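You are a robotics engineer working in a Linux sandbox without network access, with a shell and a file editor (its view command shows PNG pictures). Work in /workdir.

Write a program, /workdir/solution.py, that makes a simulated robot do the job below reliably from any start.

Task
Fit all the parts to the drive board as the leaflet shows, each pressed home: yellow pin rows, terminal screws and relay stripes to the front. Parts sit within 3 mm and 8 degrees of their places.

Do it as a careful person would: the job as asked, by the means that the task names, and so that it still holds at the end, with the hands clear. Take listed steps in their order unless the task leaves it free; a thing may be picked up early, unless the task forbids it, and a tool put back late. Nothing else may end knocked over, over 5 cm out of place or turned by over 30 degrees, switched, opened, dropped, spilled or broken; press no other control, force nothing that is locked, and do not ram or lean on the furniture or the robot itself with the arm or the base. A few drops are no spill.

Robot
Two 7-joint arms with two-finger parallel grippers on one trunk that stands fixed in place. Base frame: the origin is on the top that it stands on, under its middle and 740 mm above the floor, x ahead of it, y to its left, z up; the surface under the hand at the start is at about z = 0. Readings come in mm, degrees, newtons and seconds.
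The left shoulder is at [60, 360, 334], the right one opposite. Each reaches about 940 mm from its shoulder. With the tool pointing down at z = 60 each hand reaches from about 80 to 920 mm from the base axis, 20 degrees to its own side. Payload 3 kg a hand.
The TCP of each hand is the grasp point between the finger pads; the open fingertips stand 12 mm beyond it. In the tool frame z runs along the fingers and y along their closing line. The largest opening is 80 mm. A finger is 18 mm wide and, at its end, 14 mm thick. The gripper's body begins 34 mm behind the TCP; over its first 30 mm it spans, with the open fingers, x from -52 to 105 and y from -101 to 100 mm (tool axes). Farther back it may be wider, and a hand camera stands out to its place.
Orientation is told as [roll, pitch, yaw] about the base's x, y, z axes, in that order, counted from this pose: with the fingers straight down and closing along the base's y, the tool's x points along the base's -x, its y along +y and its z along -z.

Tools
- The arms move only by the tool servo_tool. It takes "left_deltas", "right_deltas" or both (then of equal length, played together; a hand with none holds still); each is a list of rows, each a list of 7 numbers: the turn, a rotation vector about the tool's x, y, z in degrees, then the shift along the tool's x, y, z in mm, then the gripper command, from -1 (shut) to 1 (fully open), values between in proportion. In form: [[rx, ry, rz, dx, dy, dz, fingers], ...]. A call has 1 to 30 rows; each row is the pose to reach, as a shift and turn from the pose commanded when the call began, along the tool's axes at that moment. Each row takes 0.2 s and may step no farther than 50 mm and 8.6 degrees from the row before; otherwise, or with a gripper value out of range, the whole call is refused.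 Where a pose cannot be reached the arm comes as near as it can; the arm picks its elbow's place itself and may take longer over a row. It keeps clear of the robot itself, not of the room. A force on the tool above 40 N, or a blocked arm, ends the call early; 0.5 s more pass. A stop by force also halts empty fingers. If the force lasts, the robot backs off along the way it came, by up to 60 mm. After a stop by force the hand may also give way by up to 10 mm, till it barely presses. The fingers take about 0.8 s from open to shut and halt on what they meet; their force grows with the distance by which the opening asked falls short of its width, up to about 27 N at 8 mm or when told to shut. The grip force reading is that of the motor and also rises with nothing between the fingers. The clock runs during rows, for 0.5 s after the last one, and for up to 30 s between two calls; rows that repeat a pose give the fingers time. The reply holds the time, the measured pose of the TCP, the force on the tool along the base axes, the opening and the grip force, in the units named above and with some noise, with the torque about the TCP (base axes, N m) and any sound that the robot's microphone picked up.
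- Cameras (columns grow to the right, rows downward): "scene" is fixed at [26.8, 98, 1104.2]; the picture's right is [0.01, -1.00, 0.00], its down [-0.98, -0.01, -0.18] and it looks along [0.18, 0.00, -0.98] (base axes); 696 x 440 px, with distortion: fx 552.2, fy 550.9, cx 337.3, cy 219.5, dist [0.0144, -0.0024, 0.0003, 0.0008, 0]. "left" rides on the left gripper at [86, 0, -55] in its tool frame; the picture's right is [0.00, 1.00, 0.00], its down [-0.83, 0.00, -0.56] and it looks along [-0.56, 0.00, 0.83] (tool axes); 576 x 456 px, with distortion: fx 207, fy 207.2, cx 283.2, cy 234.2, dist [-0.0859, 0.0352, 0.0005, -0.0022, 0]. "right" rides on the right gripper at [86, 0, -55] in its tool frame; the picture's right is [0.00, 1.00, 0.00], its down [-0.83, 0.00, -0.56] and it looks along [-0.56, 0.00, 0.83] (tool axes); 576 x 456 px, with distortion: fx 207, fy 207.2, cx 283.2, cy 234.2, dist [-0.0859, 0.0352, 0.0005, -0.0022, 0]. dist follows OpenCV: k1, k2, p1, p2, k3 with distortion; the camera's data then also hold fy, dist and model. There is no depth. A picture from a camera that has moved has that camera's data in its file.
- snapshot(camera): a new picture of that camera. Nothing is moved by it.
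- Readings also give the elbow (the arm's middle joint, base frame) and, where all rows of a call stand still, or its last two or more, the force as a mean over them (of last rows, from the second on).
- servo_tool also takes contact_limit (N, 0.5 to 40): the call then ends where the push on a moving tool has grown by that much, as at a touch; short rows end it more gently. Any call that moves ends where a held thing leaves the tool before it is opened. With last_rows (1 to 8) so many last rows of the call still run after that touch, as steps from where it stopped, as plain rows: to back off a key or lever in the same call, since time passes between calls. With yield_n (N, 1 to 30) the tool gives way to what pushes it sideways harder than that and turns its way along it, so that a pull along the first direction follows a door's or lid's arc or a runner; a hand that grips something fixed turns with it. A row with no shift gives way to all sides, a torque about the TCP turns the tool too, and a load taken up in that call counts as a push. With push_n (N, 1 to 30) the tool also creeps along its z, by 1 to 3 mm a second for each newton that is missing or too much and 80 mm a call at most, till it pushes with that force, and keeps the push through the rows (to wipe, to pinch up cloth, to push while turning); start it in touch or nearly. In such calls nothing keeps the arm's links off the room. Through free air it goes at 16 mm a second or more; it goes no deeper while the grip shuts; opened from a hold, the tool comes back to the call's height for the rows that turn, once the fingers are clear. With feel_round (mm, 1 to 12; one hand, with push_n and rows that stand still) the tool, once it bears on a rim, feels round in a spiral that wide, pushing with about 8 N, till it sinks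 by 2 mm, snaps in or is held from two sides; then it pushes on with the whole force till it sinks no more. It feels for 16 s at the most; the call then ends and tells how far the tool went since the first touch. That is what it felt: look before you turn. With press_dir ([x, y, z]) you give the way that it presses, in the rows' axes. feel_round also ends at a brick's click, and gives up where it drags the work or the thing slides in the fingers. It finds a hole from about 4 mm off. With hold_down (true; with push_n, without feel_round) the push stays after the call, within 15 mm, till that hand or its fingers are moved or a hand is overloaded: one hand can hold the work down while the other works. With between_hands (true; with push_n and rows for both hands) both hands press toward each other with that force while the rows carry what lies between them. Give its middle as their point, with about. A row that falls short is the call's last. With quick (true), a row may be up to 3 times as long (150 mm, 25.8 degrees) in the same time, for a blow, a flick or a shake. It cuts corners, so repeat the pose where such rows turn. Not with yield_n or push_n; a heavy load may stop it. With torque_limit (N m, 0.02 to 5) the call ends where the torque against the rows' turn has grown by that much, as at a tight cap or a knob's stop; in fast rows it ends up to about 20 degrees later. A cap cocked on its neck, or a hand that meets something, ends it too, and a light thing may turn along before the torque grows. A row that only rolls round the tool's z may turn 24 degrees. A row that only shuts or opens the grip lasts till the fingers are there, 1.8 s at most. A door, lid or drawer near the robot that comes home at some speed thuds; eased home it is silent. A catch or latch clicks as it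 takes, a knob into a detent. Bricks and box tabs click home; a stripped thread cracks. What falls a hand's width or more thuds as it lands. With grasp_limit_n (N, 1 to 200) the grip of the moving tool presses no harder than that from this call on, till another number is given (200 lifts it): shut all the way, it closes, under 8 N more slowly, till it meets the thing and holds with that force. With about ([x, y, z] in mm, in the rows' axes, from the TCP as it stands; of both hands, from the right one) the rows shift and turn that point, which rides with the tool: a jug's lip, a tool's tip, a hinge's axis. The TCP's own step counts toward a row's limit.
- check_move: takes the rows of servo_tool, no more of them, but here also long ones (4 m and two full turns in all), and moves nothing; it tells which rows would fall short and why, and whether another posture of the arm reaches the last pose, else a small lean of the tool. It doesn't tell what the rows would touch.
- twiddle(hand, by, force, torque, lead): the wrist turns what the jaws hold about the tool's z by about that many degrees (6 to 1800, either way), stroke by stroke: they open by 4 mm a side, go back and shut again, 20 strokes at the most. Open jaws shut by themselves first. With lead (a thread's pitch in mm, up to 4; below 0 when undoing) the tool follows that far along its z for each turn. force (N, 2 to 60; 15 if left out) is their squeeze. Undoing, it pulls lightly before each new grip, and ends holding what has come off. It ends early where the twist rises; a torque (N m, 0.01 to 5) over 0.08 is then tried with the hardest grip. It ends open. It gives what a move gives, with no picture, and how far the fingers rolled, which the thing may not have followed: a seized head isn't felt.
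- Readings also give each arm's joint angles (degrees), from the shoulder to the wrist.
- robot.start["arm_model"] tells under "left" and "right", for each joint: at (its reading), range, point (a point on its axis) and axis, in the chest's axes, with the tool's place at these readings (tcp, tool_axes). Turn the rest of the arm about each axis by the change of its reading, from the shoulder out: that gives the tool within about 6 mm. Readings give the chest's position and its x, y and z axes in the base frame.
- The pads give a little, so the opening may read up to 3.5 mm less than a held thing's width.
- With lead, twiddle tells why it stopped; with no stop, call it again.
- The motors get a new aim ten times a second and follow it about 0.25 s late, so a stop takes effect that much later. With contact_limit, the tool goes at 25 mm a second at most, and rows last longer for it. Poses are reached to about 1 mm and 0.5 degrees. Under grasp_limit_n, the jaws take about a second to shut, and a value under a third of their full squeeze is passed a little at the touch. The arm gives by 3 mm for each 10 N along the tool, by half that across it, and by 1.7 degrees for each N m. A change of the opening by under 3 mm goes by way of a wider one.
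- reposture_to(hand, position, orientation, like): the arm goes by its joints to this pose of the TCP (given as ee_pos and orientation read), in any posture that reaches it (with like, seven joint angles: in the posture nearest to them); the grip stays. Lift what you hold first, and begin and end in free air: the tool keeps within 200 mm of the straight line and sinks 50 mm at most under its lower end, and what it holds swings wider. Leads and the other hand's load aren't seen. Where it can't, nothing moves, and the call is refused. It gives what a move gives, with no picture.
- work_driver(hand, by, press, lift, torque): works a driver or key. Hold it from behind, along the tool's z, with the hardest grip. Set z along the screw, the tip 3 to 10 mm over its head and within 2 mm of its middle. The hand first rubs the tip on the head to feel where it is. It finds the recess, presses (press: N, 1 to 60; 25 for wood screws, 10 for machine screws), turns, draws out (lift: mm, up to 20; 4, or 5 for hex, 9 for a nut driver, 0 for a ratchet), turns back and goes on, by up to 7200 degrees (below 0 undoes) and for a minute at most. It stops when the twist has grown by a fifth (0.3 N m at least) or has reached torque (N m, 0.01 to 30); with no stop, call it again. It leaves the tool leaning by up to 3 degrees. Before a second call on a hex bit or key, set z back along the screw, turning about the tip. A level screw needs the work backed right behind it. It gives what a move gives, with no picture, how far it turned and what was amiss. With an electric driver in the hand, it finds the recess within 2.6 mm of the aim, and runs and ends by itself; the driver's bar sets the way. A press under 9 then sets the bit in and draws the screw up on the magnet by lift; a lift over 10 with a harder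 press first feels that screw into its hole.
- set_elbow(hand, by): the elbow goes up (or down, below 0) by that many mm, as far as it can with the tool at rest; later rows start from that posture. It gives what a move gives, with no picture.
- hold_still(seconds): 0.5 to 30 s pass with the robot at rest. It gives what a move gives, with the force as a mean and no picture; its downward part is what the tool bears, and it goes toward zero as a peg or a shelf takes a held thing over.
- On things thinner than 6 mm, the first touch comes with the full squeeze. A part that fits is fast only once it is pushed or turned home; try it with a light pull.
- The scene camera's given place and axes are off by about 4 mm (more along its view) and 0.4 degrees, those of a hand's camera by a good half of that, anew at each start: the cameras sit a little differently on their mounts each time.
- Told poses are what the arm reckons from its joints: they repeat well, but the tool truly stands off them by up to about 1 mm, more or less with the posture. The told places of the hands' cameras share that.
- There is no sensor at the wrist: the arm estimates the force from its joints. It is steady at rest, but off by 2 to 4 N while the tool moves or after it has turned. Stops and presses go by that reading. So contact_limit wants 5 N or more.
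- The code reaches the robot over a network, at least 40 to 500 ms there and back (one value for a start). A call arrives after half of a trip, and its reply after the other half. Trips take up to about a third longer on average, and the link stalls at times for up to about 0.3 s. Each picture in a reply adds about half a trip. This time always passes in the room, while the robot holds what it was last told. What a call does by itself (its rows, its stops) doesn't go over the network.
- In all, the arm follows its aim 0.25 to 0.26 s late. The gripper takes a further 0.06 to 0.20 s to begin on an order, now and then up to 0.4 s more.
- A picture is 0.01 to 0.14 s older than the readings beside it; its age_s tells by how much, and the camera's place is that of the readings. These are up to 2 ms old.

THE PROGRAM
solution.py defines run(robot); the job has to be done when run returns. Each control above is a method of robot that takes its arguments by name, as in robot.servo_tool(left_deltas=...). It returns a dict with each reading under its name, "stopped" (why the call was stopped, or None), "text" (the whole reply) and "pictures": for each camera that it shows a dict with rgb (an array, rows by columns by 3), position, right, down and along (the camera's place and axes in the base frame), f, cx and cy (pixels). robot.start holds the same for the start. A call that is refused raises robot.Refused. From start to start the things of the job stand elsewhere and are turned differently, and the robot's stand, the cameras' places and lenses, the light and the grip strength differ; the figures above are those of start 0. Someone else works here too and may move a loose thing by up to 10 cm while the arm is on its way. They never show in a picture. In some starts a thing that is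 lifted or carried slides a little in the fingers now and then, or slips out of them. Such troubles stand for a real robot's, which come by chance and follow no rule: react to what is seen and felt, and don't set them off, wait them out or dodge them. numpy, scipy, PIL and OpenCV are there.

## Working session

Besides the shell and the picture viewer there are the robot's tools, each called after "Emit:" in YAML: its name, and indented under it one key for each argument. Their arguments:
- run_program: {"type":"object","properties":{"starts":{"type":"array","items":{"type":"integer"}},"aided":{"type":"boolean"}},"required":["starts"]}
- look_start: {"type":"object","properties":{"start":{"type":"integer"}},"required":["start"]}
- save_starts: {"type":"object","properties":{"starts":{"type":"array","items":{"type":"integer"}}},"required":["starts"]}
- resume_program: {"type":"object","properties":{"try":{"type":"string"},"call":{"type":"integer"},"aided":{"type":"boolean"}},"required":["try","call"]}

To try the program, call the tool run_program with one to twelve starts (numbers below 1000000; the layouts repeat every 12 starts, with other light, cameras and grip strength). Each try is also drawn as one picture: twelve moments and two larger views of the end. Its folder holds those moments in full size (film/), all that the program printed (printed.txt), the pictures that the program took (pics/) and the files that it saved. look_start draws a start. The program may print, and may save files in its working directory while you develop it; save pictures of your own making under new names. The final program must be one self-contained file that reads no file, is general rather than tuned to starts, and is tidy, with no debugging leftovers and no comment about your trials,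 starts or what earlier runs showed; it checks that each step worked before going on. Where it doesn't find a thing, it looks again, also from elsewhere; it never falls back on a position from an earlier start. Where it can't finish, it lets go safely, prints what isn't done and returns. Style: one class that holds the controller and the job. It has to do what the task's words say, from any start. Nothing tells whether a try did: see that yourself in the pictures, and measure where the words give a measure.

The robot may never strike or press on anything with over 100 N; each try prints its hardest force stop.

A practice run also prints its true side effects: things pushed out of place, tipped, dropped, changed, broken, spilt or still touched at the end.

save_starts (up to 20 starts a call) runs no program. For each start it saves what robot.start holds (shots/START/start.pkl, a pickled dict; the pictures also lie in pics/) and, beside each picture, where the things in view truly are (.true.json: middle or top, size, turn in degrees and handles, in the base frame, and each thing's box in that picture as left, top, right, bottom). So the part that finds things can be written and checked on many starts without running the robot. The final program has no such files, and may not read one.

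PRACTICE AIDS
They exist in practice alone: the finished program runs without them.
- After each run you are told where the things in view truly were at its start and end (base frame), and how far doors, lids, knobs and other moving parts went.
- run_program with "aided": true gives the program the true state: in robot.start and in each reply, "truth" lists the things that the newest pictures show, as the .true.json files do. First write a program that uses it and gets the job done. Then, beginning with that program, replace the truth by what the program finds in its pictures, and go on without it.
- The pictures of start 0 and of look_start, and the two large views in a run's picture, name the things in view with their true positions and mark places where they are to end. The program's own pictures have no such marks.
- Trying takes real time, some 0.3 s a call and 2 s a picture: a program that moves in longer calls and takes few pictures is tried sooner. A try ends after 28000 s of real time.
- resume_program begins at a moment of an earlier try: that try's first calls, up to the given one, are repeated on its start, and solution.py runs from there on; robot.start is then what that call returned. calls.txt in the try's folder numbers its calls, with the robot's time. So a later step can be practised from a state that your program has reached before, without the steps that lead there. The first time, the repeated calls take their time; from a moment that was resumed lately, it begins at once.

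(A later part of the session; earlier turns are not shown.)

```bash
cd /workdir && cat src/a_geometry.py src/b_camera.py
```

```text
"""Fits the modules, fuses, terminal plugs and relays to the drive board.

Lengths are in mm and angles in degrees. A pose is a 4 x 4 matrix. A set of
boxes is a pair of arrays: their poses and their half sizes.
"""
import contextlib
import functools
import itertools
from types import SimpleNamespace as Record

import cv2
import numpy as np
from PIL import Image, ImageDraw, ImageFont
from scipy import ndimage
from scipy.optimize import least_squares
from scipy.spatial import ConvexHull
from scipy.spatial.transform import Rotation

# ---------------------------------------------------------------- geometry

X, Y, Z = np.eye(3)
CORNERS = np.array(list(itertools.product((-1., 1.), repeat=3)))


def shift(x, y=None, z=None):
    pose = np.eye(4)
    pose[:3, 3] = x if y is None else (x, y, z)
    return pose


def turn(axis, degrees=1.):
    """A turn about an axis; the axis alone is taken as a rotation vector."""
    pose = np.eye(4)
    pose[:3, :3] = cv2.Rodrigues(np.radians(np.asarray(axis, float) * degrees))[0]
    return pose


def nudge(step):
    """The pose of a rotation vector and a shift, in that order."""
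    return shift(step[3:6]) @ turn(step[:3])


def about(point, move):
    """A move whose turn goes round a point."""
    return shift(point) @ move @ shift(-point)


def leaning(a, b):
    """The least turn that brings one direction to another."""
    return turn(unit(np.cross(a + 1e-7 * (X + Y), b)), np.degrees(np.arccos(np.clip(a @ b, -1, 1))))


def inverse(pose):
    return np.linalg.inv(pose)


def carry(pose, points):
    """Points given in the pose's frame, told in the outer frame."""
    return np.asarray(points, float) @ pose[:3, :3].T + pose[:3, 3]


def rotation_vector(pose):
    return Rotation.from_matrix(pose[:3, :3]).as_rotvec(degrees=True)


def difference(a, b):
    """The distance and the angle between two poses."""
    cosine = ((a[:3, :3] * b[:3, :3]).sum() - 1) / 2
    return np.linalg.norm(a[:3, 3] - b[:3, 3]), np.degrees(np.arccos(np.clip(cosine, -1, 1)))


def between(poses, length=12., angle=5.):
    """Poses in even steps along straight lines from the first of the given ones to the last."""
    steps = []
    for a, b in zip(poses, poses[1:]):
        move = inverse(a) @ b
        count = int(max(np.divide(difference(a, b), (length, angle)))) + 1
        whole = np.r_[rotation_vector(move), move[:3, 3]]
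        steps += [a @ nudge(whole * (k + 1) / count) for k in range(count)]
    return np.array(steps)


def unit(vector):
    return vector / np.maximum(np.linalg.norm(vector, axis=-1, keepdims=True), 1e-9)


def dot(a, b):
    return (a * b).sum(-1)


def boxes_of(spans, pose=np.eye(4)):
    """Boxes from rows of (x0, x1, y0, y1, z0, z1) in the pose's frame."""
    spans = np.array(spans, float).reshape(-1, 3, 2)
    poses = np.tile(pose, (len(spans), 1, 1))
    poses[:, :3, 3] = carry(pose, spans.mean(2))
    return poses, np.abs(spans[:, :, 1] - spans[:, :, 0]) / 2


NO_BOXES = boxes_of([])


def joined(*box_sets):
    return tuple(np.concatenate(arrays) for arrays in zip(NO_BOXES, *box_sets))


def placed(pose, boxes):
    return pose @ boxes[0], boxes[1]


def within_reach(boxes, point, reach):
    near = sphere_gaps(point, reach, boxes) < 0
    return boxes[0][near], boxes[1][near]


def taller(boxes, height):
    tall = boxes[0][:, 2, 3] + dot(np.abs(boxes[0][:, 2, :3]), boxes[1]) > height
    return boxes[0][tall], boxes[1][tall]


def ray_spans(origins, rays, low, high):
    """How far along each ray it enters a box, and where it leaves it."""
    inverted = 1 / np.where(rays == 0, 1e-9, rays)
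    a, b = (low - origins) * inverted, (high - origins) * inverted
    return np.maximum(np.minimum(a, b).max(-1), 0), np.maximum(a, b).min(-1)


def ray_reach(origins, rays, boxes):
    """How far each ray goes till it meets one of the boxes."""
    reach = np.full(rays.shape[:-1], np.inf)
    for pose, half in zip(*boxes):
        enter, leave = ray_spans(carry(inverse(pose), origins), rays @ pose[:3, :3], -half, half)
        reach = np.where(enter < leave, np.minimum(reach, enter), reach)
    return reach


def box_gap(poses, halves, fixed, cap):
    """For each of N places of B moving boxes, the least gap to the fixed boxes (cap at most)."""
    fixed_poses, fixed_halves = fixed
    gaps = np.full(len(poses), float(cap))
    near = sphere_gaps(poses[..., :3, 3], np.linalg.norm(halves, axis=-1), fixed) < cap
    n, b, m = np.nonzero(near)
    if not len(n):
        return gaps
    to_fixed = fixed_poses[m, :3, :3].transpose(0, 2, 1)
    axes = to_fixed @ poses[n, b, :3, :3]
    offset = np.einsum('kij,kj->ki', to_fixed, poses[n, b, :3, 3] - fixed_poses[m, :3, 3])
    mine, other = np.broadcast_to(halves, poses.shape[:2] + (3,))[n, b], fixed_halves[m]
    size = np.abs(axes)
    gap = (np.abs(offset) - other - np.einsum('kij,kj->ki', size, mine)).max(1)
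    n, axes, offset, mine, other, size, gap = (
        a[gap < cap] for a in (n, axes, offset, mine, other, size, gap))
    along_mine = np.abs(np.einsum('kij,ki->kj', axes, offset)) - mine - np.einsum('kij,ki->kj', size, other)
    gap = np.maximum(gap, along_mine.max(1, initial=-np.inf))
    u, v = [1, 2, 0], [2, 0, 1]
    for i in range(3):
        across = (np.abs(offset[:, [v[i]]] * axes[:, u[i]] - offset[:, [u[i]]] * axes[:, v[i]])
                  - other[:, [u[i]]] * size[:, v[i]] - other[:, [v[i]]] * size[:, u[i]]
                  - mine[:, u] * size[:, i, v] - mine[:, v] * size[:, i, u])
        length = np.sqrt(np.maximum(1 - axes[:, i] ** 2, 1e-9))
        gap = np.maximum(gap, np.where(length > 1e-2, across / length, -np.inf).max(1, initial=-np.inf))
    np.minimum.at(gaps, n, gap)
    return gaps


def sphere_gaps(centres, radii, fixed):
    """The gap of every sphere to every fixed box, along a new last axis."""
    poses, halves = fixed
    squares = 0.
    for i in range(3):
        axis = poses[:, :3, i]
        beyond = np.abs(centres @ axis.T - dot(axis, poses[:, :3, 3])) - halves[:, i]
        squares = squares + np.maximum(beyond, 0) ** 2
    return np.sqrt(squares) - np.asarray(radii)[..., None]


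# ---------------------------------------------------------------- the robot's shape

HANDS = ('left', 'right')
DOWN = np.diag([-1., 1., -1., 1.])
MIRROR = {'left': np.diag([1., -1., 1., 1.]), 'right': np.eye(4)}
SHOULDER = np.array([60., -360., 334.])  # of the right arm; the left arm is its mirror image
LINKS = ((0, 0, 0), (0, 0, -90), (0, 316, 90), (82.5, 0, 90), (-82.5, 384, -90), (0, 0, 90), (88, 0, 90))
TOOL_LENGTH = 207.
LINK_STEPS = np.array([shift(a, 0, 0) @ turn(X, twist) @ shift(0, 0, d) for a, d, twist in LINKS])
TOOL_STEP = shift(0, 0, TOOL_LENGTH) @ turn(Z, 180)
JOINT_SIGN = np.array([1., 1., 1., -1., 1., -1., 1.])
JOINT_ZERO = np.array([0., 0., 0., 0., 0., 180., 0.])
JOINT_LOW = np.array([-164., -99., -164., 6., -164., -33., -209.])
JOINT_HIGH = np.array([164., 99., 164., 174., 164., 179., 119.])
ARM_SPHERES = np.array([  # link, centre, radius
    (0, 0, 0, -300, 74), (0, 0, 0, -240, 64), (0, 0, 0, -180, 59), (0, 0, 0, -130, 59), (0, 0, -30, -75, 58),
    (0, 0, -75, 0, 62), (0, 0, -25, 0, 59),
    (1, 0, 0, 25, 59), (1, 0, 0, 75, 62), (1, 0, -75, 30, 58), (1, 0, -130, 0, 59), (1, 0, -175, 0, 59),
    (2, 0, 0, -100, 59), (2, 0, 0, -60, 57), (2, 42, 28, -30, 57), (2, 82, 64, 0, 61), (2, 82, 20, 0, 59),
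    (3, 0, 0, 20, 59), (3, 0, 0, 64, 61), (3, -42, 30, 28, 57), (3, -82, 60, 0, 57), (3, -82, 100, 0, 59),
    (4, 0, 0, -235, 59), (4, 0, 20, -195, 54), (4, 0, 55, -150, 46), (4, 0, 72, -105, 44), (4, 0, 80, -60, 46),
    (4, 0, 80, 0, 56), (4, 0, 45, 0, 52),
    (5, 0, 0, 0, 52), (5, 45, 10, 0, 52), (5, 88, 40, 0, 53), (5, 88, -12, 0, 52), (6, 0, 0, 62, 48)], float)
SPHERE_LINK = ARM_SPHERES[:, 0].astype(int)
SPHERE_RADIUS = ARM_SPHERES[:, 4]
FINGER_END = 12.
CAMERA = np.array([[0, -.827, -.562, 85.7], [1, 0, 0, 0], [0, -.562, .827, -54.6], [0, 0, 0, 1]])
HAND_BODY = joined(
    boxes_of([(-18, 18, -97, 97, -50, -34), (-25, 25, -101, 101, -60, -41), (-32, 32, -104, 104, -100, -56),
              (-52, -20, -16, 16, -75, -43), (-27, 27, -104, 104, -138, -100), (-43, 43, -43, 43, -150, -97)]),
    boxes_of([(-12, 12, -12, 12, -25, 0)], CAMERA),
    boxes_of([(-36, 36, -6, 6, -6, 6)], shift(60, 0, -82) @ turn(Y, -26)))
ARM_FEET = boxes_of([row for side in (360, -360) for row in ((-95, 45, side - 96, side + 96, 0, 40),
                                                             (-80, 60, side - 68, side + 68, 0, 140))])
TRUNK = joined(boxes_of([(-125, 73, -27, 27, 76, 106), (-50, 50, -50, 50, 0, 30), (-45, 45, -38, 38, 0, 76)]),
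               boxes_of([(-19, 19, -19, 19, 0, 1200)], shift(0, 0, 100) @ turn(Y, -14)))
FIXED_PARTS = joined(TRUNK, ARM_FEET, *[boxes_of([(0, 70, -96, 96, 0, 16), (0, 102, -72, 72, 0, 20),
                                                  (0, 126, -40, 40, 0, 100)], shift(0, side, 0)) for side in (360, -360)])


def link_poses(joints):
    """The poses of the right arm's seven links and its tool, for N postures."""
    angles = np.radians(np.atleast_2d(joints) * JOINT_SIGN + JOINT_ZERO)
    turns = np.tile(np.eye(4), angles.shape + (1, 1))
    turns[..., 0, 0] = turns[..., 1, 1] = np.cos(angles)
    turns[..., 1, 0], turns[..., 0, 1] = np.sin(angles), -np.sin(angles)
    steps = [*(LINK_STEPS @ turns).swapaxes(0, 1), TOOL_STEP]
    return np.stack(list(itertools.accumulate(steps, np.matmul, initial=shift(SHOULDER)))[1:], 1)


def arm_shape(hand, joints):
    """The tool's pose and the centres of the arm's spheres, for N postures."""
    poses, mirror = link_poses(joints), MIRROR[hand]
    links = poses[:, SPHERE_LINK]
    centres = np.einsum('nsij,sj->nsi', links[..., :3, :3], ARM_SPHERES[:, 1:4]) + links[..., :3, 3]
    return mirror @ poses[:, 7] @ mirror, centres * mirror.diagonal()[:3]


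def postures(hand, tool, last_joint=None, margin=1.):
    """All postures that reach the tool's pose, for a range of angles of the last joint."""
    tool = MIRROR[hand] @ tool @ MIRROR[hand]
    if last_joint is None:
        last_joint = np.arange(JOINT_LOW[6] + 2, JOINT_HIGH[6], 3.)
    t7 = np.radians(last_joint)
    x6 = np.sin(t7)[:, None] * tool[:3, 1] - np.cos(t7)[:, None] * tool[:3, 0]
    y6 = -tool[:3, 2]
    reach = SHOULDER - (tool[:3, 3] + TOOL_LENGTH * y6 - LINKS[6][0] * x6)
    upper, lower, crank = LINKS[2][1], LINKS[4][1], LINKS[3][0]
    l1, l2 = np.hypot(upper, crank), np.hypot(lower, crank)
    found = []
    with np.errstate(invalid='ignore'):
        t4 = (np.arctan2(upper, crank) + np.arctan2(lower, crank) - 2 * np.pi
              + np.arccos((l1 * l1 + l2 * l2 - dot(reach, reach)) / (2 * l1 * l2)))
        c4, s4 = np.cos(t4)[:, None], np.sin(t4)[:, None]
        across, along = crank - crank * c4 - upper * s4, crank * s4 - upper * c4 - lower
        a, b = dot(reach, x6), reach @ y6
        for wrist in (1, -1):
            t6 = np.arctan2(a, b) + wrist * np.arccos(along[:, 0] / np.hypot(a, b))
            c6, s6 = np.cos(t6)[:, None], np.sin(t6)[:, None]
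            z5, x5 = s6 * x6 + c6 * y6, c6 * x6 - s6 * y6
            x4 = unit((reach - along * z5) / across)
            t5 = np.arctan2(-dot(x5, np.cross(x4, z5)), dot(x5, x4))
            x3, z3 = c4 * x4 - s4 * z5, s4 * x4 + c4 * z5
            t1, t2 = np.arctan2(z3[:, 1], z3[:, 0]), np.arccos(z3[:, 2])
            z2 = np.stack([-np.sin(t1), np.cos(t1), 0 * t1], 1)
            t3 = np.arctan2(dot(x3, z2), dot(x3, np.cross(z2, z3)))
            found += [np.stack([t1, t2, t3, t4, t5, t6, t7], 1),
                      np.stack([t1 + np.pi, -t2, t3 + np.pi, t4, t5, t6, t7], 1)]
    joints = (np.degrees(np.concatenate(found)) - JOINT_ZERO) * JOINT_SIGN
    joints = (joints[np.isfinite(joints).all(1)] - JOINT_LOW) % 360 + JOINT_LOW
    return joints[joint_room(joints).min(1) >= margin]


def followed(hand, joints, tools):
    """How N postures change as the tool passes through some poses, and whether each keeps up with it."""
    track, keeps_up = [], np.ones(len(joints), bool)
    for tool in MIRROR[hand] @ tools @ MIRROR[hand]:
        for _ in range(3):
            poses = link_poses(joints)
            axes, at = poses[:, :7, :3, 2] * JOINT_SIGN[:, None], poses[:, 7, :3]
            miss = np.c_[tool[:3, 3] - at[..., 3], 100 * np.cross(at[..., :3], tool[:3, :3], axis=-2).sum(-1)]
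            rates = np.concatenate([np.cross(axes, at[:, None, :, 3] - poses[:, :7, :3, 3]), 200 * axes], -1)
            free = rates * np.clip(joint_room(joints) / 6, .01, 1)[..., None]
            step = free @ np.linalg.solve(rates.swapaxes(1, 2) @ free + np.eye(6), miss[..., None])
            joints = np.clip(joints + np.clip(np.degrees(step[..., 0]), -9, 9), JOINT_LOW, JOINT_HIGH)
        keeps_up &= np.abs(miss).max(1) < 1
        track.append(joints)
    return np.stack(track, 1), keeps_up


def joint_room(joints):
    return np.minimum(joints - JOINT_LOW, JOINT_HIGH - joints)


@functools.cache
def finger_boxes(opening):
    """The boxes of both fingers in the tool's frame."""
    sides = [turn(Z, angle) @ shift(0, opening / 2, 0) for angle in (0, 180)]
    return joined(*[boxes_of([(-9, 9, 0, 14, -8, FINGER_END)], side) for side in sides],
                  *[boxes_of([(-9.5, 9.5, -11, 0, -46, -4)], side @ shift(0, 14, FINGER_END) @ turn(X, 19))
                    for side in sides])


def tool_gap(tools, boxes, fixed, cap=20.):
    """For N poses of the tool, the least gap between boxes that ride on it and fixed ones."""
    return box_gap(tools[:, None] @ boxes[0], boxes[1], fixed, cap)


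def hand_boxes(opening):
    return joined(HAND_BODY, finger_boxes(opening))


def hand_to_spheres(tools, boxes, centres, radii):
    """For N poses of the tool, the least gap between boxes that ride on it and spheres."""
    in_tool = (centres - tools[:, None, :3, 3]) @ tools[:, :3, :3]
    return sphere_gaps(in_tool, radii, boxes).min((1, 2))


def spheres_gap(centres, radii, other_centres, other_radii):
    """For N places of some spheres, the least gap to other spheres."""
    squares = (dot(centres, centres)[..., None] + dot(other_centres, other_centres)[..., None, :]
               - 2 * centres @ other_centres.swapaxes(-1, -2))
    return (np.sqrt(np.abs(squares)) - radii[:, None] - other_radii).min((-1, -2))


def own_gap(tools, centres):
    """For N postures, the least gap between the hand or wrist and the same arm's lower links."""
    number = np.arange(len(SPHERE_LINK)) - np.argmax(SPHERE_LINK == 4)
    lower, wrist = SPHERE_LINK <= 1, number >= 3
    near = lower | ((number >= 0) & (number < 4))
    return np.minimum(spheres_gap(centres[:, lower], SPHERE_RADIUS[lower], centres[:, wrist], SPHERE_RADIUS[wrist] - 5),
                      hand_to_spheres(tools, HAND_BODY, centres[:, near], SPHERE_RADIUS[near]))


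def strain(joints, ease):
    """How awkward N postures are, given the room that each has."""
    twist = np.maximum(np.abs(joints[:, [0, 2, 4]]) - (90, 60, 70), 0).sum(1)
    return np.maximum(20 - ease, 0) ** 2 / 3 + np.linalg.norm(joints * (.2, .1, .4, 0, .3, 0, 0), axis=1) + twist


# ---------------------------------------------------------------- cameras

def camera_pose(picture):
    """The pose of a picture's camera as it is told."""
    pose = shift(np.array(picture['position'], float))
    u, _, vt = np.linalg.svd(np.column_stack([picture[axis] for axis in ('right', 'down', 'along')]))
    pose[:3, :3] = u @ vt
    return pose


def lens_of(picture):
    """The camera's lens, with the ray through each pixel."""
    height, width = picture['rgb'].shape[:2]
    focal = np.array([picture['f'], picture.get('fy', picture['f'])], float)
    middle = np.array([picture['cx'], picture['cy']], float)
    lens = Record(focal=focal, middle=middle, size=np.array([width, height]),
                  bend=np.array(picture.get('dist', np.zeros(5)), float))
    seen = (np.stack(np.meshgrid(np.arange(width), np.arange(height)), -1) - middle) / focal
    flat = seen.copy()
    for _ in range(8):
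        flat += seen - bent(lens, flat)
    lens.rays = np.dstack([flat, np.ones((height, width))]).astype(np.float32)
    lens.field = np.abs(flat).max((0, 1))
    return lens


def bent(lens, flat):
    k1, k2, p1, p2, k3 = lens.bend
    x, y = flat[..., 0], flat[..., 1]
    r2 = x * x + y * y
    radial = 1 + r2 * (k1 + r2 * (k2 + r2 * k3))
    return np.stack([x * radial + 2 * p1 * x * y + p2 * (r2 + 2 * x * x),
                     y * radial + p1 * (r2 + 2 * y * y) + 2 * p2 * x * y], -1)


def project(view, points):
    """The pixels of points of the base frame; what is out of view lands beyond the picture's rim."""
    local = (np.asarray(points, float) - view.pose[:3, 3]) @ view.pose[:3, :3]
    flat = local[..., :2] / np.maximum(local[..., 2:], 1e-3)
    flat = np.clip(flat, -1.5 * view.lens.field, 1.5 * view.lens.field)
    return bent(view.lens, flat) * view.lens.focal + view.lens.middle


def inside(view, pixels, rim=0):
    return ((pixels >= rim) & (pixels <= view.lens.size - 1 - rim)).all(-1)


def sample(image, pixels):
    """The image's values at a 2-D array of pixels; zero beyond its rim."""
    return cv2.remap(image, pixels.astype(np.float32), None, cv2.INTER_LINEAR)


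def in_sight(view, pixels):
    """Whether the pixels show the room, rather than the camera's own hand."""
    return sample(view.clear, pixels) > 0


def clear_of_hand(lens, opening):
    """The part of a hand camera's picture that its own hand leaves clear."""
    camera = Record(pose=CAMERA, lens=lens)
    clear = np.ones(lens.rays.shape[:2], np.uint8)
    rays = lens.rays @ CAMERA[:3, :3].T
    clear[rays[..., 2] < -.42 * rays[..., 0]] = 0
    for pose, half in zip(*finger_boxes(opening)):
        outline = project(camera, carry(pose, CORNERS * (half + 3.5))).astype(np.int32)
        cv2.fillConvexPoly(clear, cv2.convexHull(outline), 0)
    return clear


def plane(pose, half_width, half_height, step):
    """A grid of points about the pose's origin in its x-y plane, with y upward."""
    across, up = (np.arange(-int(half / step), int(half / step) + 1) * step for half in (half_width, half_height))
    return pose[:3, 3] + across[:, None] * pose[:3, 0] - up[:, None, None] * pose[:3, 1]
```

```bash
cd /workdir && cat src/g_grasps.py src/h_motion.py
```

```text
# ---------------------------------------------------------------- ways to hold a part

HOVER = 30.  # how far over its place a part is taken up or brought in
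FINGER_CORNERS = np.array([(-9, 0, FINGER_END, 1), (9, 0, FINGER_END, 1)], np.float32)
HAND_CORNERS = np.array([pose @ (*corner * half, 1) for pose, half in zip(*HAND_BODY) for corner in CORNERS], np.float32)


@functools.lru_cache(2)
def grasps_of(name):
    """Poses of the tool in a part's frame that hold it, with the width and the weakness of each.

    Those that are turned alike share a number, their way. The lever is how far the hold is off the part's axis.
    """
    model, found = model_of(name), []
    for side in (shift(model.middle) @ pose for pose in (turn(Z, 90), np.eye(4), turn(X, 90))):
        low, high = (bound(carry(inverse(side), model.corners), 1) for bound in (np.min, np.max))
        cells = plane(turn(X, 90), model.radius, model.radius, .8).reshape(-1, 3)
        over = ((cells[:, None] >= low) & (cells[:, None] <= high))[..., ::2].all(-1)
        cells, over = cells[over.any(1)].astype(np.float32), over[over.any(1)]
        faces = np.where(over, np.array([high[:, 1], -low[:, 1]], np.float32)[:, None], -99).max(-1)[:, None]
        for angle in range(0, 360, 5):
            across, _, along = carry(turn(Y, -angle), cells).astype(np.float32).T
            places = plane(shift(0, 0, along.min() + 2) @ turn(X, 90), np.abs(across).max() + 7, 12, 1.)[:, ::2]
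            places = places.reshape(-1, 3).astype(np.float32)
            within = np.minimum(9 - np.abs(across - places[:, :1]), FINGER_END - along + places[:, 2:])
            reach = np.where(within > -1.5, faces, -99).max(-1)
            touch = np.clip(within / 2 + .25, 0, 1) * ((faces > reach[..., None] - .8).all(0) & (along > places[:, 2:] - 6))
            firm = touch.sum(1) > 7
            places, reach, touch = places[firm], reach[:, firm], touch[firm]
            places[:, 1] = (reach[0] - reach[1]) / 2
            lever = np.linalg.norm(carry(side, touch @ cells / touch.sum(1)[:, None])[:, :2], axis=1)
            for flip in (0, 180):
                poses = np.tile(turn(Z, flip), (len(places), 1, 1))
                poses[:, :3, 3] = places
                found.append(dict(poses=side @ turn(Y, angle) @ poses, width=reach.sum(0), lever=lever,
                                  weakness=15 / np.sqrt(touch.sum(1)), way=np.full(len(places), len(found))))
    return Record(**{key: np.concatenate([some[key] for some in found]).astype(np.float32) for key in found[0]})


@functools.cache
def landings_of(name):
    """Ways to set a part down: the direction that is up when it is let go, and the one when it has come to rest."""
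    model = model_of(name)
    corners = model.corners.reshape(-1, 3) - model.centre

    def settled(up):
        for _ in range(60):
            ups = unit(up + .03 * SIGHTS)
            up = ups[(ups @ corners.T).min(1).argmax()]
        return (model.rests @ up).argmax()

    landings = [(up, up) for index, up in enumerate(model.rests)
                if all(settled(unit(up + .1 * way)) == index for way in (X, Y, Z, -X, -Y, -Z))]
    for axis in (X, Y, -X, -Y):
        ups = [turn(axis, angle)[2, :3] for angle in range(0, 140, 5)]
        ends = [settled(up) for up in ups]
        landings += [(ups[k - 2], model.rests[ends[k - 2]]) for k in range(4, len(ups))
                     if ends[k - 4] == ends[k - 1] != ends[k]]
    return sorted(landings, key=lambda landing: -landing[0][2] - 2 * landing[1][2])


def site_of(model, pose, obstacles, in_socket=False, skew=0):
    """A place of a part, with the cost of each grasp there as far as it is known.

    With a skew, the grasps are turned about the upright by that angle and take the part by its corners.
    """
    grasps, corners = grasps_of(model.name), carry(pose, model.corners.reshape(-1, 3))
    pose = about(carry(pose, model.centre), turn(Z, skew)) @ pose
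    ups = np.einsum('i,nij->nj', pose[2].astype(np.float32), grasps.poses)
    usable = (ups[:, 2] < -.33) & ((FINGER_CORNERS @ ups.T).min(0) > corners[:, 2].min() - 1)
    usable[usable] = (HAND_CORNERS @ ups[usable].T).min(0) > 1
    costs = (np.arccos(np.clip(-ups[:, 2], -1, 1)) / .8) ** 2 + grasps.lever / (4 if in_socket else 30) + abs(skew) / 30
    return Record(pose=pose, corners=corners, obstacles=within_reach(obstacles, pose[:3, 3], 230), grasps=grasps,
                  costs=np.where(usable, costs, np.inf).astype(np.float16), openings=np.zeros(len(costs), np.float16),
                  in_socket=in_socket, skew=skew, strains={})


def finger_gap(tools, openings, obstacles):
    """For N poses of the tool, each with its own opening, the gap between the fingers and some boxes."""
    poses, halves = finger_boxes(0)
    poses = np.tile(poses, (len(tools), 1, 1, 1))
    poses[..., 1, 3] += np.sign(poses[..., 1, 3]) * openings[:, None] / 2
    return box_gap(tools[:, None] @ poses, halves, obstacles, 3)


def check_room(site, index):
    """Adds the want of room to the costs of some grasps at a site, and chooses how far the fingers open."""
    tools = site.pose @ site.grasps.poses[index]
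    near, raised = within_reach(site.obstacles, site.pose[:3, 3], 110), shift(0, 0, 3) @ tools

    def cost(gap, least, ample, weight):
        return np.where(gap < least, np.inf, weight * np.maximum(1 - gap / ample, 0) ** 2)

    spans = 2 * np.abs(site.corners @ tools[:, :3, 1].T - dot(tools[:, :3, 1], tools[:, :3, 3])).max(0)
    openings = spans + np.array([(7, 5) if site.in_socket else (11, 7, 4)]).T
    open_costs = [cost(finger_gap(raised, opening, near), .6, 3, 4) + .5 * k ** 2 for k, opening in enumerate(openings)]
    site.openings[index] = np.choose(np.argmin(open_costs, 0), openings)
    site.costs[index] += (np.min(open_costs, 0) + cost(tool_gap(tools, HAND_BODY, site.obstacles, 12), 1.5, 12, 3)
                          + cost(finger_gap(tools, site.grasps.width[index], near), .1, 3, .5))


def approach(site, index):
    """The tool's pose over a site and at it."""
    tool = site.pose @ site.grasps.poses[index]
    tool[:3, :3] = Rotation.from_matrix(tool[:3, :3]).as_matrix()
    return shift(HOVER * unit(Z - tool[:3, 1] * tool[2, 1])) @ tool, tool


# ---------------------------------------------------------------- the controller and the job

PARKED = np.array([0., -15., 0., 85., 0., 110., 0.])
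JOINT_REACH = np.radians([800., 800., 550., 550., 280., 280., 130.])  # how far a degree of each joint moves the hand
FREE_AIR = 52.  # the gap that the hand keeps when the arm goes by its joints
BODY_GAP = 38.  # the gap that the robot keeps to itself


class Setback(Exception):
    """A step that could not be done as planned."""


class Assembler:
    """Finds the parts and fits them, with one arm at work at a time while the other is parked."""

    def __init__(self, robot):
        self.robot, self.reading = robot, robot.start
        self.random = np.random.default_rng(0)
        self.arms = [Record(name=hand, frame=np.eye(4), mount=np.eye(4), calibrated=False, offsets=[],
                            opening=self.reading[hand + '_grip_width'], held=None,
                            lens=lens_of(robot.start['pictures'][hand])) for hand in HANDS]
        for self.arm in self.arms:
            self.arm.aim, self.arm.rest = self.tool(), self.joints()
        self.fixed = joined(FIXED_PARTS, boxes_of([(-45, 45, -30, 30, -50, 10)],
                                                  camera_pose(robot.start['pictures']['scene'])))
        self.walls = self.clutter = self.supports = NO_BOXES
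        self.board = None
        self.things = []

    # ------------------------------------------------------------ readings and clearances

    def tool(self):
        """The measured pose of the working hand."""
        pose = shift(np.array(self.reading[self.arm.name + '_ee_pos']))
        angles = self.reading[self.arm.name + '_orientation']
        pose[:3, :3] = Rotation.from_euler('xyz', angles, degrees=True).as_matrix()
        return self.arm.frame @ pose @ DOWN

    def joints(self):
        return np.array(self.reading[self.arm.name + '_joint angles'], float)

    def width(self):
        return self.reading[self.arm.name + '_grip_width']

    def obstacles(self, *but):
        """All that stands in the room, but for some things."""
        return joined(self.fixed, self.walls, self.clutter, self.supports,
                      *[thing.boxes for thing in self.things if not any(thing is other for other in but)])

    def riding(self):
        """The working hand with what it holds, in the tool's frame."""
        held = self.arm.held
        hand = hand_boxes(round(max(self.arm.opening, self.width())))
        return joined(hand, placed(held.pose, held.model.boxes)) if held else hand

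    def slack(self, arm, joints):
        """For N postures, the room that an arm's links have beyond their margins."""
        other = self.arms[arm is self.arms[0]]
        other_tool, other_centres = (a[0] for a in arm_shape(other.name, other.rest))
        tools, centres = arm_shape(arm.name, joints)
        links = centres[:, SPHERE_LINK >= 1], SPHERE_RADIUS[SPHERE_LINK >= 1]
        body = joined(placed(other_tool, HAND_BODY), ARM_FEET)
        to_body = np.min([sphere_gaps(*links, body).min((1, 2)), tool_gap(tools, HAND_BODY, body, 60) + 12,
                          spheres_gap(*links, other_centres, SPHERE_RADIUS), own_gap(tools, centres),
                          hand_to_spheres(tools, HAND_BODY, other_centres, SPHERE_RADIUS)], 0)
        to_room = sphere_gaps(*links, joined(self.fixed, self.walls, self.clutter, self.supports)).min((1, 2))
        return np.minimum(to_body - BODY_GAP, to_room - 14)

    def ease(self, arm, joints, poses):
        """For N postures, how easily the arm follows the tool through some poses, and the postures it ends in.

        The ease is below zero where it can't follow.
        """
        track, keeps_up = followed(arm.name, joints, between(poses, 20., 7.))
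        slack = self.slack(arm, track.reshape(-1, 7)).reshape(len(joints), -1).min(1)
        return np.where(keeps_up, np.minimum(slack, joint_room(track).min((1, 2)) - 1), -99), track[:, -1]

    def postures_at(self, arm, pose):
        """The postures in which an arm can hold a pose and the effort of each, the easiest first."""
        joints = postures(arm.name, pose)
        joints = joints[::len(joints) // 60 + 1]
        ease = np.minimum(self.slack(arm, joints), joint_room(joints).min(1)) if len(joints) else np.zeros(0)
        joints, ease = joints[ease > 0], ease[ease > 0]
        effort = strain(joints, ease) + .25 * np.linalg.norm(joints - self.reading[arm.name + '_joint angles'], axis=1)
        return joints[np.argsort(effort)], np.sort(effort)

    def effort(self, arm, pose):
        return self.postures_at(arm, pose)[1].min(initial=np.inf)

    def postures_for(self, arm, poses):
        """The postures from which an arm can pass through some poses and the strain of each, the easiest first."""
        ends = self.postures_at(arm, poses[-1])[0]
        ends = np.concatenate([ends[:3], ends[3:30:3]])
        if not len(ends):
            return ends, np.zeros(0)
        ease, joints = self.ease(arm, ends, [poses[-1], *poses[::-1]])
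        joints, strains = joints[ease > 0], strain(ends, ease)[ease > 0]
        return joints[np.argsort(strains)], np.sort(strains)

    def in_free_air(self, pose, riding):
        """Poses near a given one at which the hand is well clear of everything, the nearest first."""
        ways = unit(np.array([Z, Z - pose[:3, 2], *[Z + turn(Z, angle)[:3, 0] * lean
                                                    for lean in (.7, 2) for angle in range(0, 360, 45)]]))
        lengths = np.arange(0, 250, 8.)
        tools = np.array([shift(way * length) @ pose for way in ways for length in lengths])
        gaps = tool_gap(tools, riding, self.obstacles(), FREE_AIR + 1).reshape(len(ways), -1)
        usable = (gaps > FREE_AIR) & (np.minimum.accumulate(gaps, 1) >= np.minimum(gaps[:, :1] - .5, 5))
        ends = sorted((row.argmax() + 2 * (k > 0), k * len(lengths) + row.argmax())
                      for k, row in enumerate(usable) if row.any())
        return [tools[index] for _, index in ends[:1 if gaps[0, 0] > FREE_AIR else 4]]

    # ------------------------------------------------------------ moving

    def slide(self, *goals, step=30., rest=0, **options):
        """Moves the tool along straight lines. With a contact limit, it tells whether the tool met something."""
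        arm = self.arm
        poses = list(between([arm.aim, *(goals or [arm.aim])], step, 6.))
        poses += poses[-1:] * rest
        for first in range(0, len(poses), 28):
            moves = inverse(arm.aim) @ poses[first:first + 28]
            rows = np.array([[*rotation_vector(move), *move[:3, 3], min(arm.opening / 40 - 1, 1)] for move in moves])
            self.reading = self.robot.servo_tool(**{arm.name + '_deltas': rows.tolist()}, **options)
            arm.aim = self.tool() if self.reading['stopped'] else arm.aim @ moves[-1]
            if self.reading['stopped']:
                if 'contact_limit' not in options:
                    raise Setback(f"the {arm.name} arm stopped: {self.reading['stopped']}")
                return True
        return False

    def is_clear(self, way):
        """Whether the hand keeps a gap along a way, which may be narrow only toward a narrow end."""
        tools = np.array([way[0], *between(way, 6., 3.)])
        gaps = tool_gap(tools, self.riding(), self.obstacles(), 12)
        steps = np.arange(len(gaps))
        return (gaps >= np.minimum(np.minimum(gaps[0] + steps, gaps[-1] + steps[::-1]) - 2, 10)).all()

    def go(self, *poses):
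        """Brings the tool to the first of some poses, in a posture from which it can follow the others."""
        arm, goal = self.arm, poses[0]
        heights = max(arm.aim[2, 3], goal[2, 3]) + np.array([0, 25, 60])
        ways = [[arm.aim, goal]] + [[arm.aim, *[shift(0, 0, z - end[2, 3]) @ end for end in (arm.aim, goal)], goal]
                                    for z in heights]
        way = next(filter(self.is_clear, ways), None)
        present = np.inf
        if way:
            ease, end = self.ease(arm, self.joints()[None], [*way, *poses[1:]])
            present = strain(end, ease)[0] if ease[0] > 0 else np.inf
        if present > 45 and self.go_round(poses, easier_than=present - 35):
            way = [arm.aim, goal] if max(difference(arm.aim, goal)) > 2 else [arm.aim]
        elif present == np.inf:
            raise Setback(f'the {arm.name} arm finds no way there')
        if way[1:]:
            self.slide(*way[1:])
        for _ in range(2):
            if max(difference(arm.aim, self.tool())) < 2:
                return
            arm.aim = self.tool()
            if max(difference(arm.aim, goal)) < 10:
                self.slide(goal)
            else:
                break
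        raise Setback(f'the {arm.name} arm fell short')

    def go_round(self, poses, easier_than):
        """Brings the arm by its joints to free air near the first of some poses, if that suits them better."""
        for entry in self.in_free_air(poses[0], self.riding()):
            joints, strains = self.postures_for(self.arm, [entry, *poses])
            if any(self.swing(posture) for posture in joints[strains < easier_than][:2]):
                return True
        return False

    def swing(self, posture):
        """Brings the arm to a posture through free air; tells whether there was a way."""
        arm = self.arm
        present = self.ease(arm, self.joints()[None], [arm.aim, arm.aim])[0][0]
        for exit_ in self.in_free_air(arm.aim, self.riding()):
            (ease,), (last,) = self.ease(arm, self.joints()[None], [arm.aim, exit_])
            if ease >= min(present, 0) - 5:
                break
        else:
            return False
        route = self.route(last, posture)
        if route and difference(arm.aim, exit_)[0] > 1:
            self.slide(exit_)
        for node in route:
            count = int(np.abs((node - last)[:6]).max() // 70) + 1
            for joints in np.linspace(last, node, count + 1)[1:]:
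                pose = arm_shape(arm.name, joints)[0][0] @ DOWN
                angles = Rotation.from_matrix(pose[:3, :3]).as_euler('xyz', degrees=True)
                try:
                    self.reading = self.robot.reposture_to(hand=arm.name, position=pose[:3, 3].tolist(),
                                                           orientation=angles.tolist(), like=joints.tolist())
                except self.robot.Refused as refusal:
                    raise Setback(f'the {arm.name} arm did not move: {refusal}') from None
                arm.aim = self.tool() if self.reading['stopped'] else arm.frame @ pose @ DOWN
                if self.reading['stopped']:
                    raise Setback(f"the {arm.name} arm stopped: {self.reading['stopped']}")
            last = node
        return bool(route)

    def route(self, start, goal):
        """Postures that lead from one to another in straight moves of the joints; none if no way is found."""
        riding, obstacles, ends = self.riding(), self.obstacles(), np.array([start, goal])

        def room(joints, gap):
            tools = arm_shape(self.arm.name, joints)[0]
            return np.min([self.slack(self.arm, joints) - 8, tool_gap(tools, riding, obstacles, gap + 1) - gap,
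                           -100 * tools[:, 2, 2]], 0)

        def free(a, b):
            way = np.linspace(a, b, int(np.linalg.norm((b - a) * JOINT_REACH) / 15) + 2)
            away = np.linalg.norm((way[:, None] - ends) * JOINT_REACH, axis=-1)
            allowed = np.minimum(0, (tight + away / 25).min(1))
            return all((room(way[::every], 40) >= allowed[::every]).all() for every in (8, 1))

        tight = np.minimum(room(ends, 40), 0) - 1
        if free(start, goal):
            return [goal]
        trees = [[[start]], [[goal]]]
        for attempt in range(300):
            mine, other = trees[attempt % 2], trees[1 - attempt % 2]
            aim = self.random.dirichlet((1, 1, 1)) @ [start, goal, PARKED]
            aim = np.clip(aim + self.random.normal(size=7) * min(50, 5 + attempt / 3), JOINT_LOW + 8, JOINT_HIGH - 8)
            branch = min(mine, key=lambda way: np.linalg.norm((way[-1] - aim) * JOINT_REACH))
            nodes = branch[-1] + np.outer((1, .5, .2), aim - branch[-1])
            node = next((node for node in nodes[room(nodes, FREE_AIR) > 0] if free(branch[-1], node)), None)
            if node is None:
                continue
            mine.append(branch + [node])
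            twin = min(other, key=lambda way: np.linalg.norm((way[-1] - node) * JOINT_REACH))
            if free(node, twin[-1]):
                way, short, at = (mine[-1] + twin[::-1])[::-1 if attempt % 2 else 1], [], 0
                while at < len(way) - 1:
                    at = next(k for k in range(len(way) - 1, at, -1) if k == at + 1 or free(way[at], way[k]))
                    short.append(way[at])
                return short
        return []

    def park(self):
        if np.abs(self.joints() - PARKED).max() > 15 and not self.swing(PARKED):
            raise Setback(f'the {self.arm.name} arm finds no way to its parking place')
        self.arm.rest = self.joints()

    def use(self, arm):
        if arm is not self.arm:
            self.park()
            self.arm = arm
```

```bash
cd /workdir && cat src/i_look.py src/j_plan.py
```

```text
    # ------------------------------------------------------------ looking

    def snapshot(self, picture=None):
        """A view from the working hand's camera."""
        arm = self.arm
        picture = picture or self.robot.snapshot(camera=arm.name)['pictures'][arm.name]
        told = camera_pose(picture)
        arm.offsets.append((told - inverse(arm.frame) @ self.tool() @ CAMERA)[:3, 3])
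        told = shift(-np.mean(arm.offsets, 0)) @ told
        view = Record(hand=arm.name, rgb=np.ascontiguousarray(picture['rgb']), lens=arm.lens, told=told,
                      pose=arm.frame @ told @ arm.mount, clear=clear_of_hand(arm.lens, round(self.width())))
        spheres = [arm_shape(hand, self.reading[hand + '_joint angles'])[1][0] for hand in HANDS]
        return masked(view, FIXED_PARTS, spheres)

    def viewpoints(self, point, distance, earlier, field, lowest, subject):
        """Free poses of the tool whose camera shows a point, each with its worth, the best first."""
        random, count = self.random, 1200
        angles = random.uniform((-180, -25, -25), (180, 38, 25), (count, 3))
        tools = np.tile(self.arm.aim, (count, 1, 1))
        tools[200:, :3, :3] = Rotation.from_euler('ZYX', angles[200:] * (1, -1, 1), True).as_matrix() @ DOWN[:3, :3]
        rays = unit(np.c_[random.uniform(-field, field, (count, 2)) * (1, .5) - (0, .3), np.ones(count)])
        sides = -np.einsum('nij,nj->ni', (tools @ CAMERA)[:, :3, :3], rays)
        distances = distance * (1 + .7 * random.random(count) ** 3)
        tools[:, :3, 3] += point + sides * distances[:, None] - (tools @ CAMERA)[:, :3, 3]
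        usable = (sides[:, 2] > np.sin(np.radians(lowest))) & (tool_gap(tools, hand_boxes(0), self.obstacles()) > 14)
        tools, sides, distances = tools[usable], sides[usable], distances[usable]
        spots = point + np.array([(7, 0, 1), (-7, 0, 1), (0, 7, 1), (0, -7, 1), (0, 0, 4)])[:, None]
        shown = (ray_reach(spots, sides + 0 * spots, self.obstacles(subject)) > distances).mean(0)
        seen_from = np.array([-Z] + [unit(view.pose[:3, 3] - point) for view in earlier])
        novelty = np.minimum(np.degrees(np.arccos(np.clip(sides @ seen_from.T, -1, 1))).min(1), 65)
        worth = novelty + 100 * shown - 80 * distances / distance
        return [(tools[index], worth[index]) for index in np.argsort(-worth) if shown[index] > .3]

    def look_at(self, point, distance, earlier=(), field=.75, lowest=30, subject=None, arms=None):
        """A view of a point from about a distance, from a side that earlier views haven't shown.

        The point is seen within a field about the picture's clear middle, from higher than the lowest angle.
        """
        viewpoints, choices = self.viewpoints(point, distance, earlier, field, lowest, subject), []
        for arm in arms or [self.arm]:
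            costs = ((.4 * self.effort(arm, tool) + 12 * (arm is not self.arm) - worth, arm, tool)
                     for tool, worth in viewpoints)
            choices += itertools.islice((choice for choice in costs if choice[0] < np.inf), 40)
        for _, arm, tool in sorted(choices, key=lambda choice: choice[0])[:8]:
            with contextlib.suppress(Setback):
                self.use(arm)
                arm.opening = 0.
                self.go(tool)
                return self.snapshot()
        raise Setback('no camera can get a view')

    def arms_for(self, point):
        """Both arms, first the one that reaches a point more easily."""
        def awkwardness(arm):
            reach = np.linalg.norm((point - carry(MIRROR[arm.name], SHOULDER))[:2])
            return max(3 * (260 - reach), reach - 700, 0) + 15 * (arm is not self.arm)
        return sorted(self.arms, key=awkwardness)

    def sweep(self, xs, ys, height):
        """Views from a height, over as many points of a grid as the cameras can get at."""
        views, points = [], [np.array([x, y, height - 100.]) for x in xs for y in ys]
        while points:
            nearest = np.argmin([np.linalg.norm(point - self.arm.aim[:3, 3])
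                                 + 1e4 * (self.arms_for(point)[0] is not self.arm) for point in points])
            point = points.pop(nearest)
            with contextlib.suppress(Setback):
                self.use(self.arms_for(point)[0])
                views.append(self.look_at(point, 100, field=.1, lowest=80))
        return views

    def calibrate(self):
        """Sets the working arm and its camera right by the board's print; the first arm sets the board right."""
        arm, views = self.arm, []
        for number, aim in enumerate(3 * [(-55, -35), (-50, 30), (0, 0), (50, 35), (55, -30)] * 2):
            with contextlib.suppress(Setback):
                views.append(self.look_at(carry(self.board, (*aim, 14)), 105, views, field=.3, lowest=48))
            if number % 10 == 9:
                told_aim = inverse(arm.frame) @ arm.aim
                for reach in (16, 4, 3):
                    arm.frame, arm.mount, agreed = calibration(views, self.board, reach)
                    if not any(other.calibrated for other in self.arms):
                        level = shift(*arm.frame[:2, 3], 0) @ turn(Z, rotation_vector(arm.frame)[2])
                        self.board, arm.frame = inverse(level) @ self.board, inverse(level) @ arm.frame
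                    for view in views:
                        view.pose = arm.frame @ view.told @ arm.mount
                arm.aim, arm.calibrated = arm.frame @ told_aim, agreed >= 50
                if arm.calibrated:
                    return
        raise Setback(f"the {arm.name} camera cannot read the board's print")

    def map_table(self, views):
        for view in views:
            arm = self.arms[HANDS.index(view.hand)]
            view.pose = arm.frame @ view.told @ arm.mount
        self.walls, self.pads = find_walls(views), find_pads(views)
        self.supports = joined(self.pads, placed(self.board, joined(BOARD_BOXES, SOCKET_BOXES)))
        walls = tuple(array[1:] for array in self.walls)
        self.clutter = find_clutter(views, joined(FIXED_PARTS, walls, self.supports))
        self.bare = find_bare(views, self.pads, joined(FIXED_PARTS, walls, self.supports, self.clutter))

    def overview(self):
        """Maps the room from high above."""
        views = []
        for self.arm in self.arms:
            views.append(self.snapshot(self.robot.start['pictures'][self.arm.name]))
        self.walls = find_walls(views)
        for self.arm in self.arms:
            self.arm.opening = 0.
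            self.slide(shift(0, 0, max(TALLEST + 70 - self.arm.aim[2, 3], 0)) @ self.arm.aim, rest=3)
            self.park()
            views.append(self.snapshot())
        self.walls = find_walls(views)
        far, left = (self.walls[0][k + 1, k, 3] - self.walls[1][k + 1, k] for k in (0, 1))
        self.clutter = boxes_of([(220, 1500, -1500, 1500, 0, TALLEST)])
        for height in (TALLEST + 130, TALLEST + 200):
            views += self.sweep((220, far - 130), np.linspace(-330, left - 170, 4), height)
            self.board = find_board(views)
            if self.board is not None:
                break
        else:
            raise Setback('the drive board is not to be seen')
        self.map_table(views)
        return views

    def survey(self):
        """Maps the room, sets the cameras right, and maps it again from nearer."""
        views = self.overview()
        for arm in self.arms_for(self.arm.aim[:3, 3]):
            self.use(arm)
            self.calibrate()
        x, y, _ = self.board[:3, 3]
        near = self.sweep(x + np.array([-210, -40, 120]), y + np.array([-400, -230, -60, 110, 270]), 230)
        self.map_table(views + near)
        return views, near

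    # ------------------------------------------------------------ planning

    def arm_cost(self, site, arm, index):
        key = arm.name, site.grasps.way[index]
        if key not in site.strains:
            site.strains[key] = self.postures_for(arm, approach(site, index))[1].min(initial=np.inf)
        return max(site.strains[key] - 35, 0) / 50

    def transfer(self, start, goals, limit):
        """The best arm and grasp to take a part from a site to one of some others; None if it costs over the limit."""
        grasps, best = start.grasps, None
        for goal in goals:
            left = np.flatnonzero(grasps.weakness + start.costs + goal.costs < limit)
            while len(left):
                costs = grasps.weakness[left] + start.costs[left] + goal.costs[left]
                left = left[np.argsort(costs)][:(costs < limit).sum()]
                if not len(left):
                    break
                unchecked = [site for site in (start, goal) if not site.openings[left[0]]]
                if unchecked:
                    check_room(unchecked[0], left[unchecked[0].openings[left] == 0][:250])
                    continue
                for arm in self.arms_for(start.pose[:3, 3]):
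                    cost = costs.min() + .3 * (arm is not self.arm)
                    for site in (start, goal):
                        cost += self.arm_cost(site, arm, left[0]) if cost < limit else 0
                    if cost < limit:
                        best, limit = Record(arm=arm, start=start, goal=goal, index=left[0], cost=cost), cost - .2
                left = left[grasps.way[left] != grasps.way[left[0]]]
        return best

    def bare_spots(self, thing, near):
        """Some roomy spots on the table and on the pads, not far from a point."""
        others = [other.boxes for other in self.things if other is not thing]
        spots, obstacles = [], joined(taller(self.obstacles(thing), PAD_HEIGHT + 1), *others)
        for level in self.bare:
            room = sphere_gaps(level * (1, 1, 0) + 15 * Z, 0, obstacles).min(-1)
            worth = np.where(room > 40, np.minimum(room, 120) - .15 * np.linalg.norm(level - near, axis=1), -np.inf)
            for _ in range(3):
                if worth.max(initial=-np.inf) > -np.inf:
                    spots.append(level[worth.argmax()])
                    worth[np.linalg.norm(level - spots[-1], axis=1) < 80] = -np.inf
        return spots

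    def stops(self, thing, near):
        """Places where a part can be set down: its pose when it is let go and when it has come to rest."""
        model, spots, stops = thing.model, self.bare_spots(thing, near), []
        for landing in landings_of(model.name):
            poses = [leaning(landing[1], Z) @ leaning(up, landing[1]) @ shift(-model.middle) for up in landing]
            poses = [shift(0, 0, -carry(pose, model.corners)[..., 2].min()) @ pose for pose in poses]
            places = [shift(spot) @ turn(Z, yaw) for spot in spots for yaw in range(0, 360, 45)]
            stops += [place @ poses for place in self.random.permutation(places)[:24]]
        return stops

    def plan(self, thing, socket):
        """The next move of a part: into its socket, or else to a stop on its way there."""
        model, obstacles, home = thing.model, self.obstacles(thing), self.home(socket)
        homes = [site_of(model, home @ twin, obstacles, in_socket=True) for twin in model.twins]
        stops = self.stops(thing, home[:3, 3])
        site = functools.lru_cache(200)(lambda stop, at_rest: site_of(model, stops[stop][at_rest], obstacles))

        def least_cost(pose):
            return 2 + 2 * thing.moves + (1.5 if pose[2, 2] > .7 else 6 if pose[2, 2] > -.7 else 15)

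        def best_move(start, count, turned, limit):
            """The first move of a good way with up to so many stops; at the first one it is turned, or not."""
            best = None if start.skew else self.transfer(start, homes, min(limit, 14))
            for stop, (_, pose) in enumerate(stops if count else ()):
                limit = min(limit, .85 * best.cost) if best else limit
                suits = {True: pose[2, 2] > start.pose[2, 2] + .4, False: pose[2, :3] @ start.pose[2, :3] > .75}
                if suits.get(turned, any(suits.values())) and limit > least_cost(pose) + 1:
                    move = self.transfer(start, [site(stop, 0)], min(limit - least_cost(pose), 18))
                    if move and move.cost + onward(stop, count - 1) < limit:
                        best, move.cost = move, move.cost + onward(stop, count - 1)
            return best

        @functools.cache
        def onward(stop, count):
            move = best_move(site(stop, 1), count, True, 50)
            return 2 + 2 * thing.moves + difference(*stops[stop])[1] / 20 + (move.cost if move else np.inf)

        starts = [site_of(model, thing.pose, obstacles, skew=skew) for skew in (0, 15, -15, 30, -30, 45, -45)]
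        for count, start in itertools.product((1, 2, 3), starts):
            move = best_move(start, count, False if start.skew else None, 60)
            if move:
                return move
        raise Setback(f'there is no way to take up the {model.name}')

    def home(self, socket):
        return self.board @ shift(socket.x, socket.y, socket.height - socket.depth)
```

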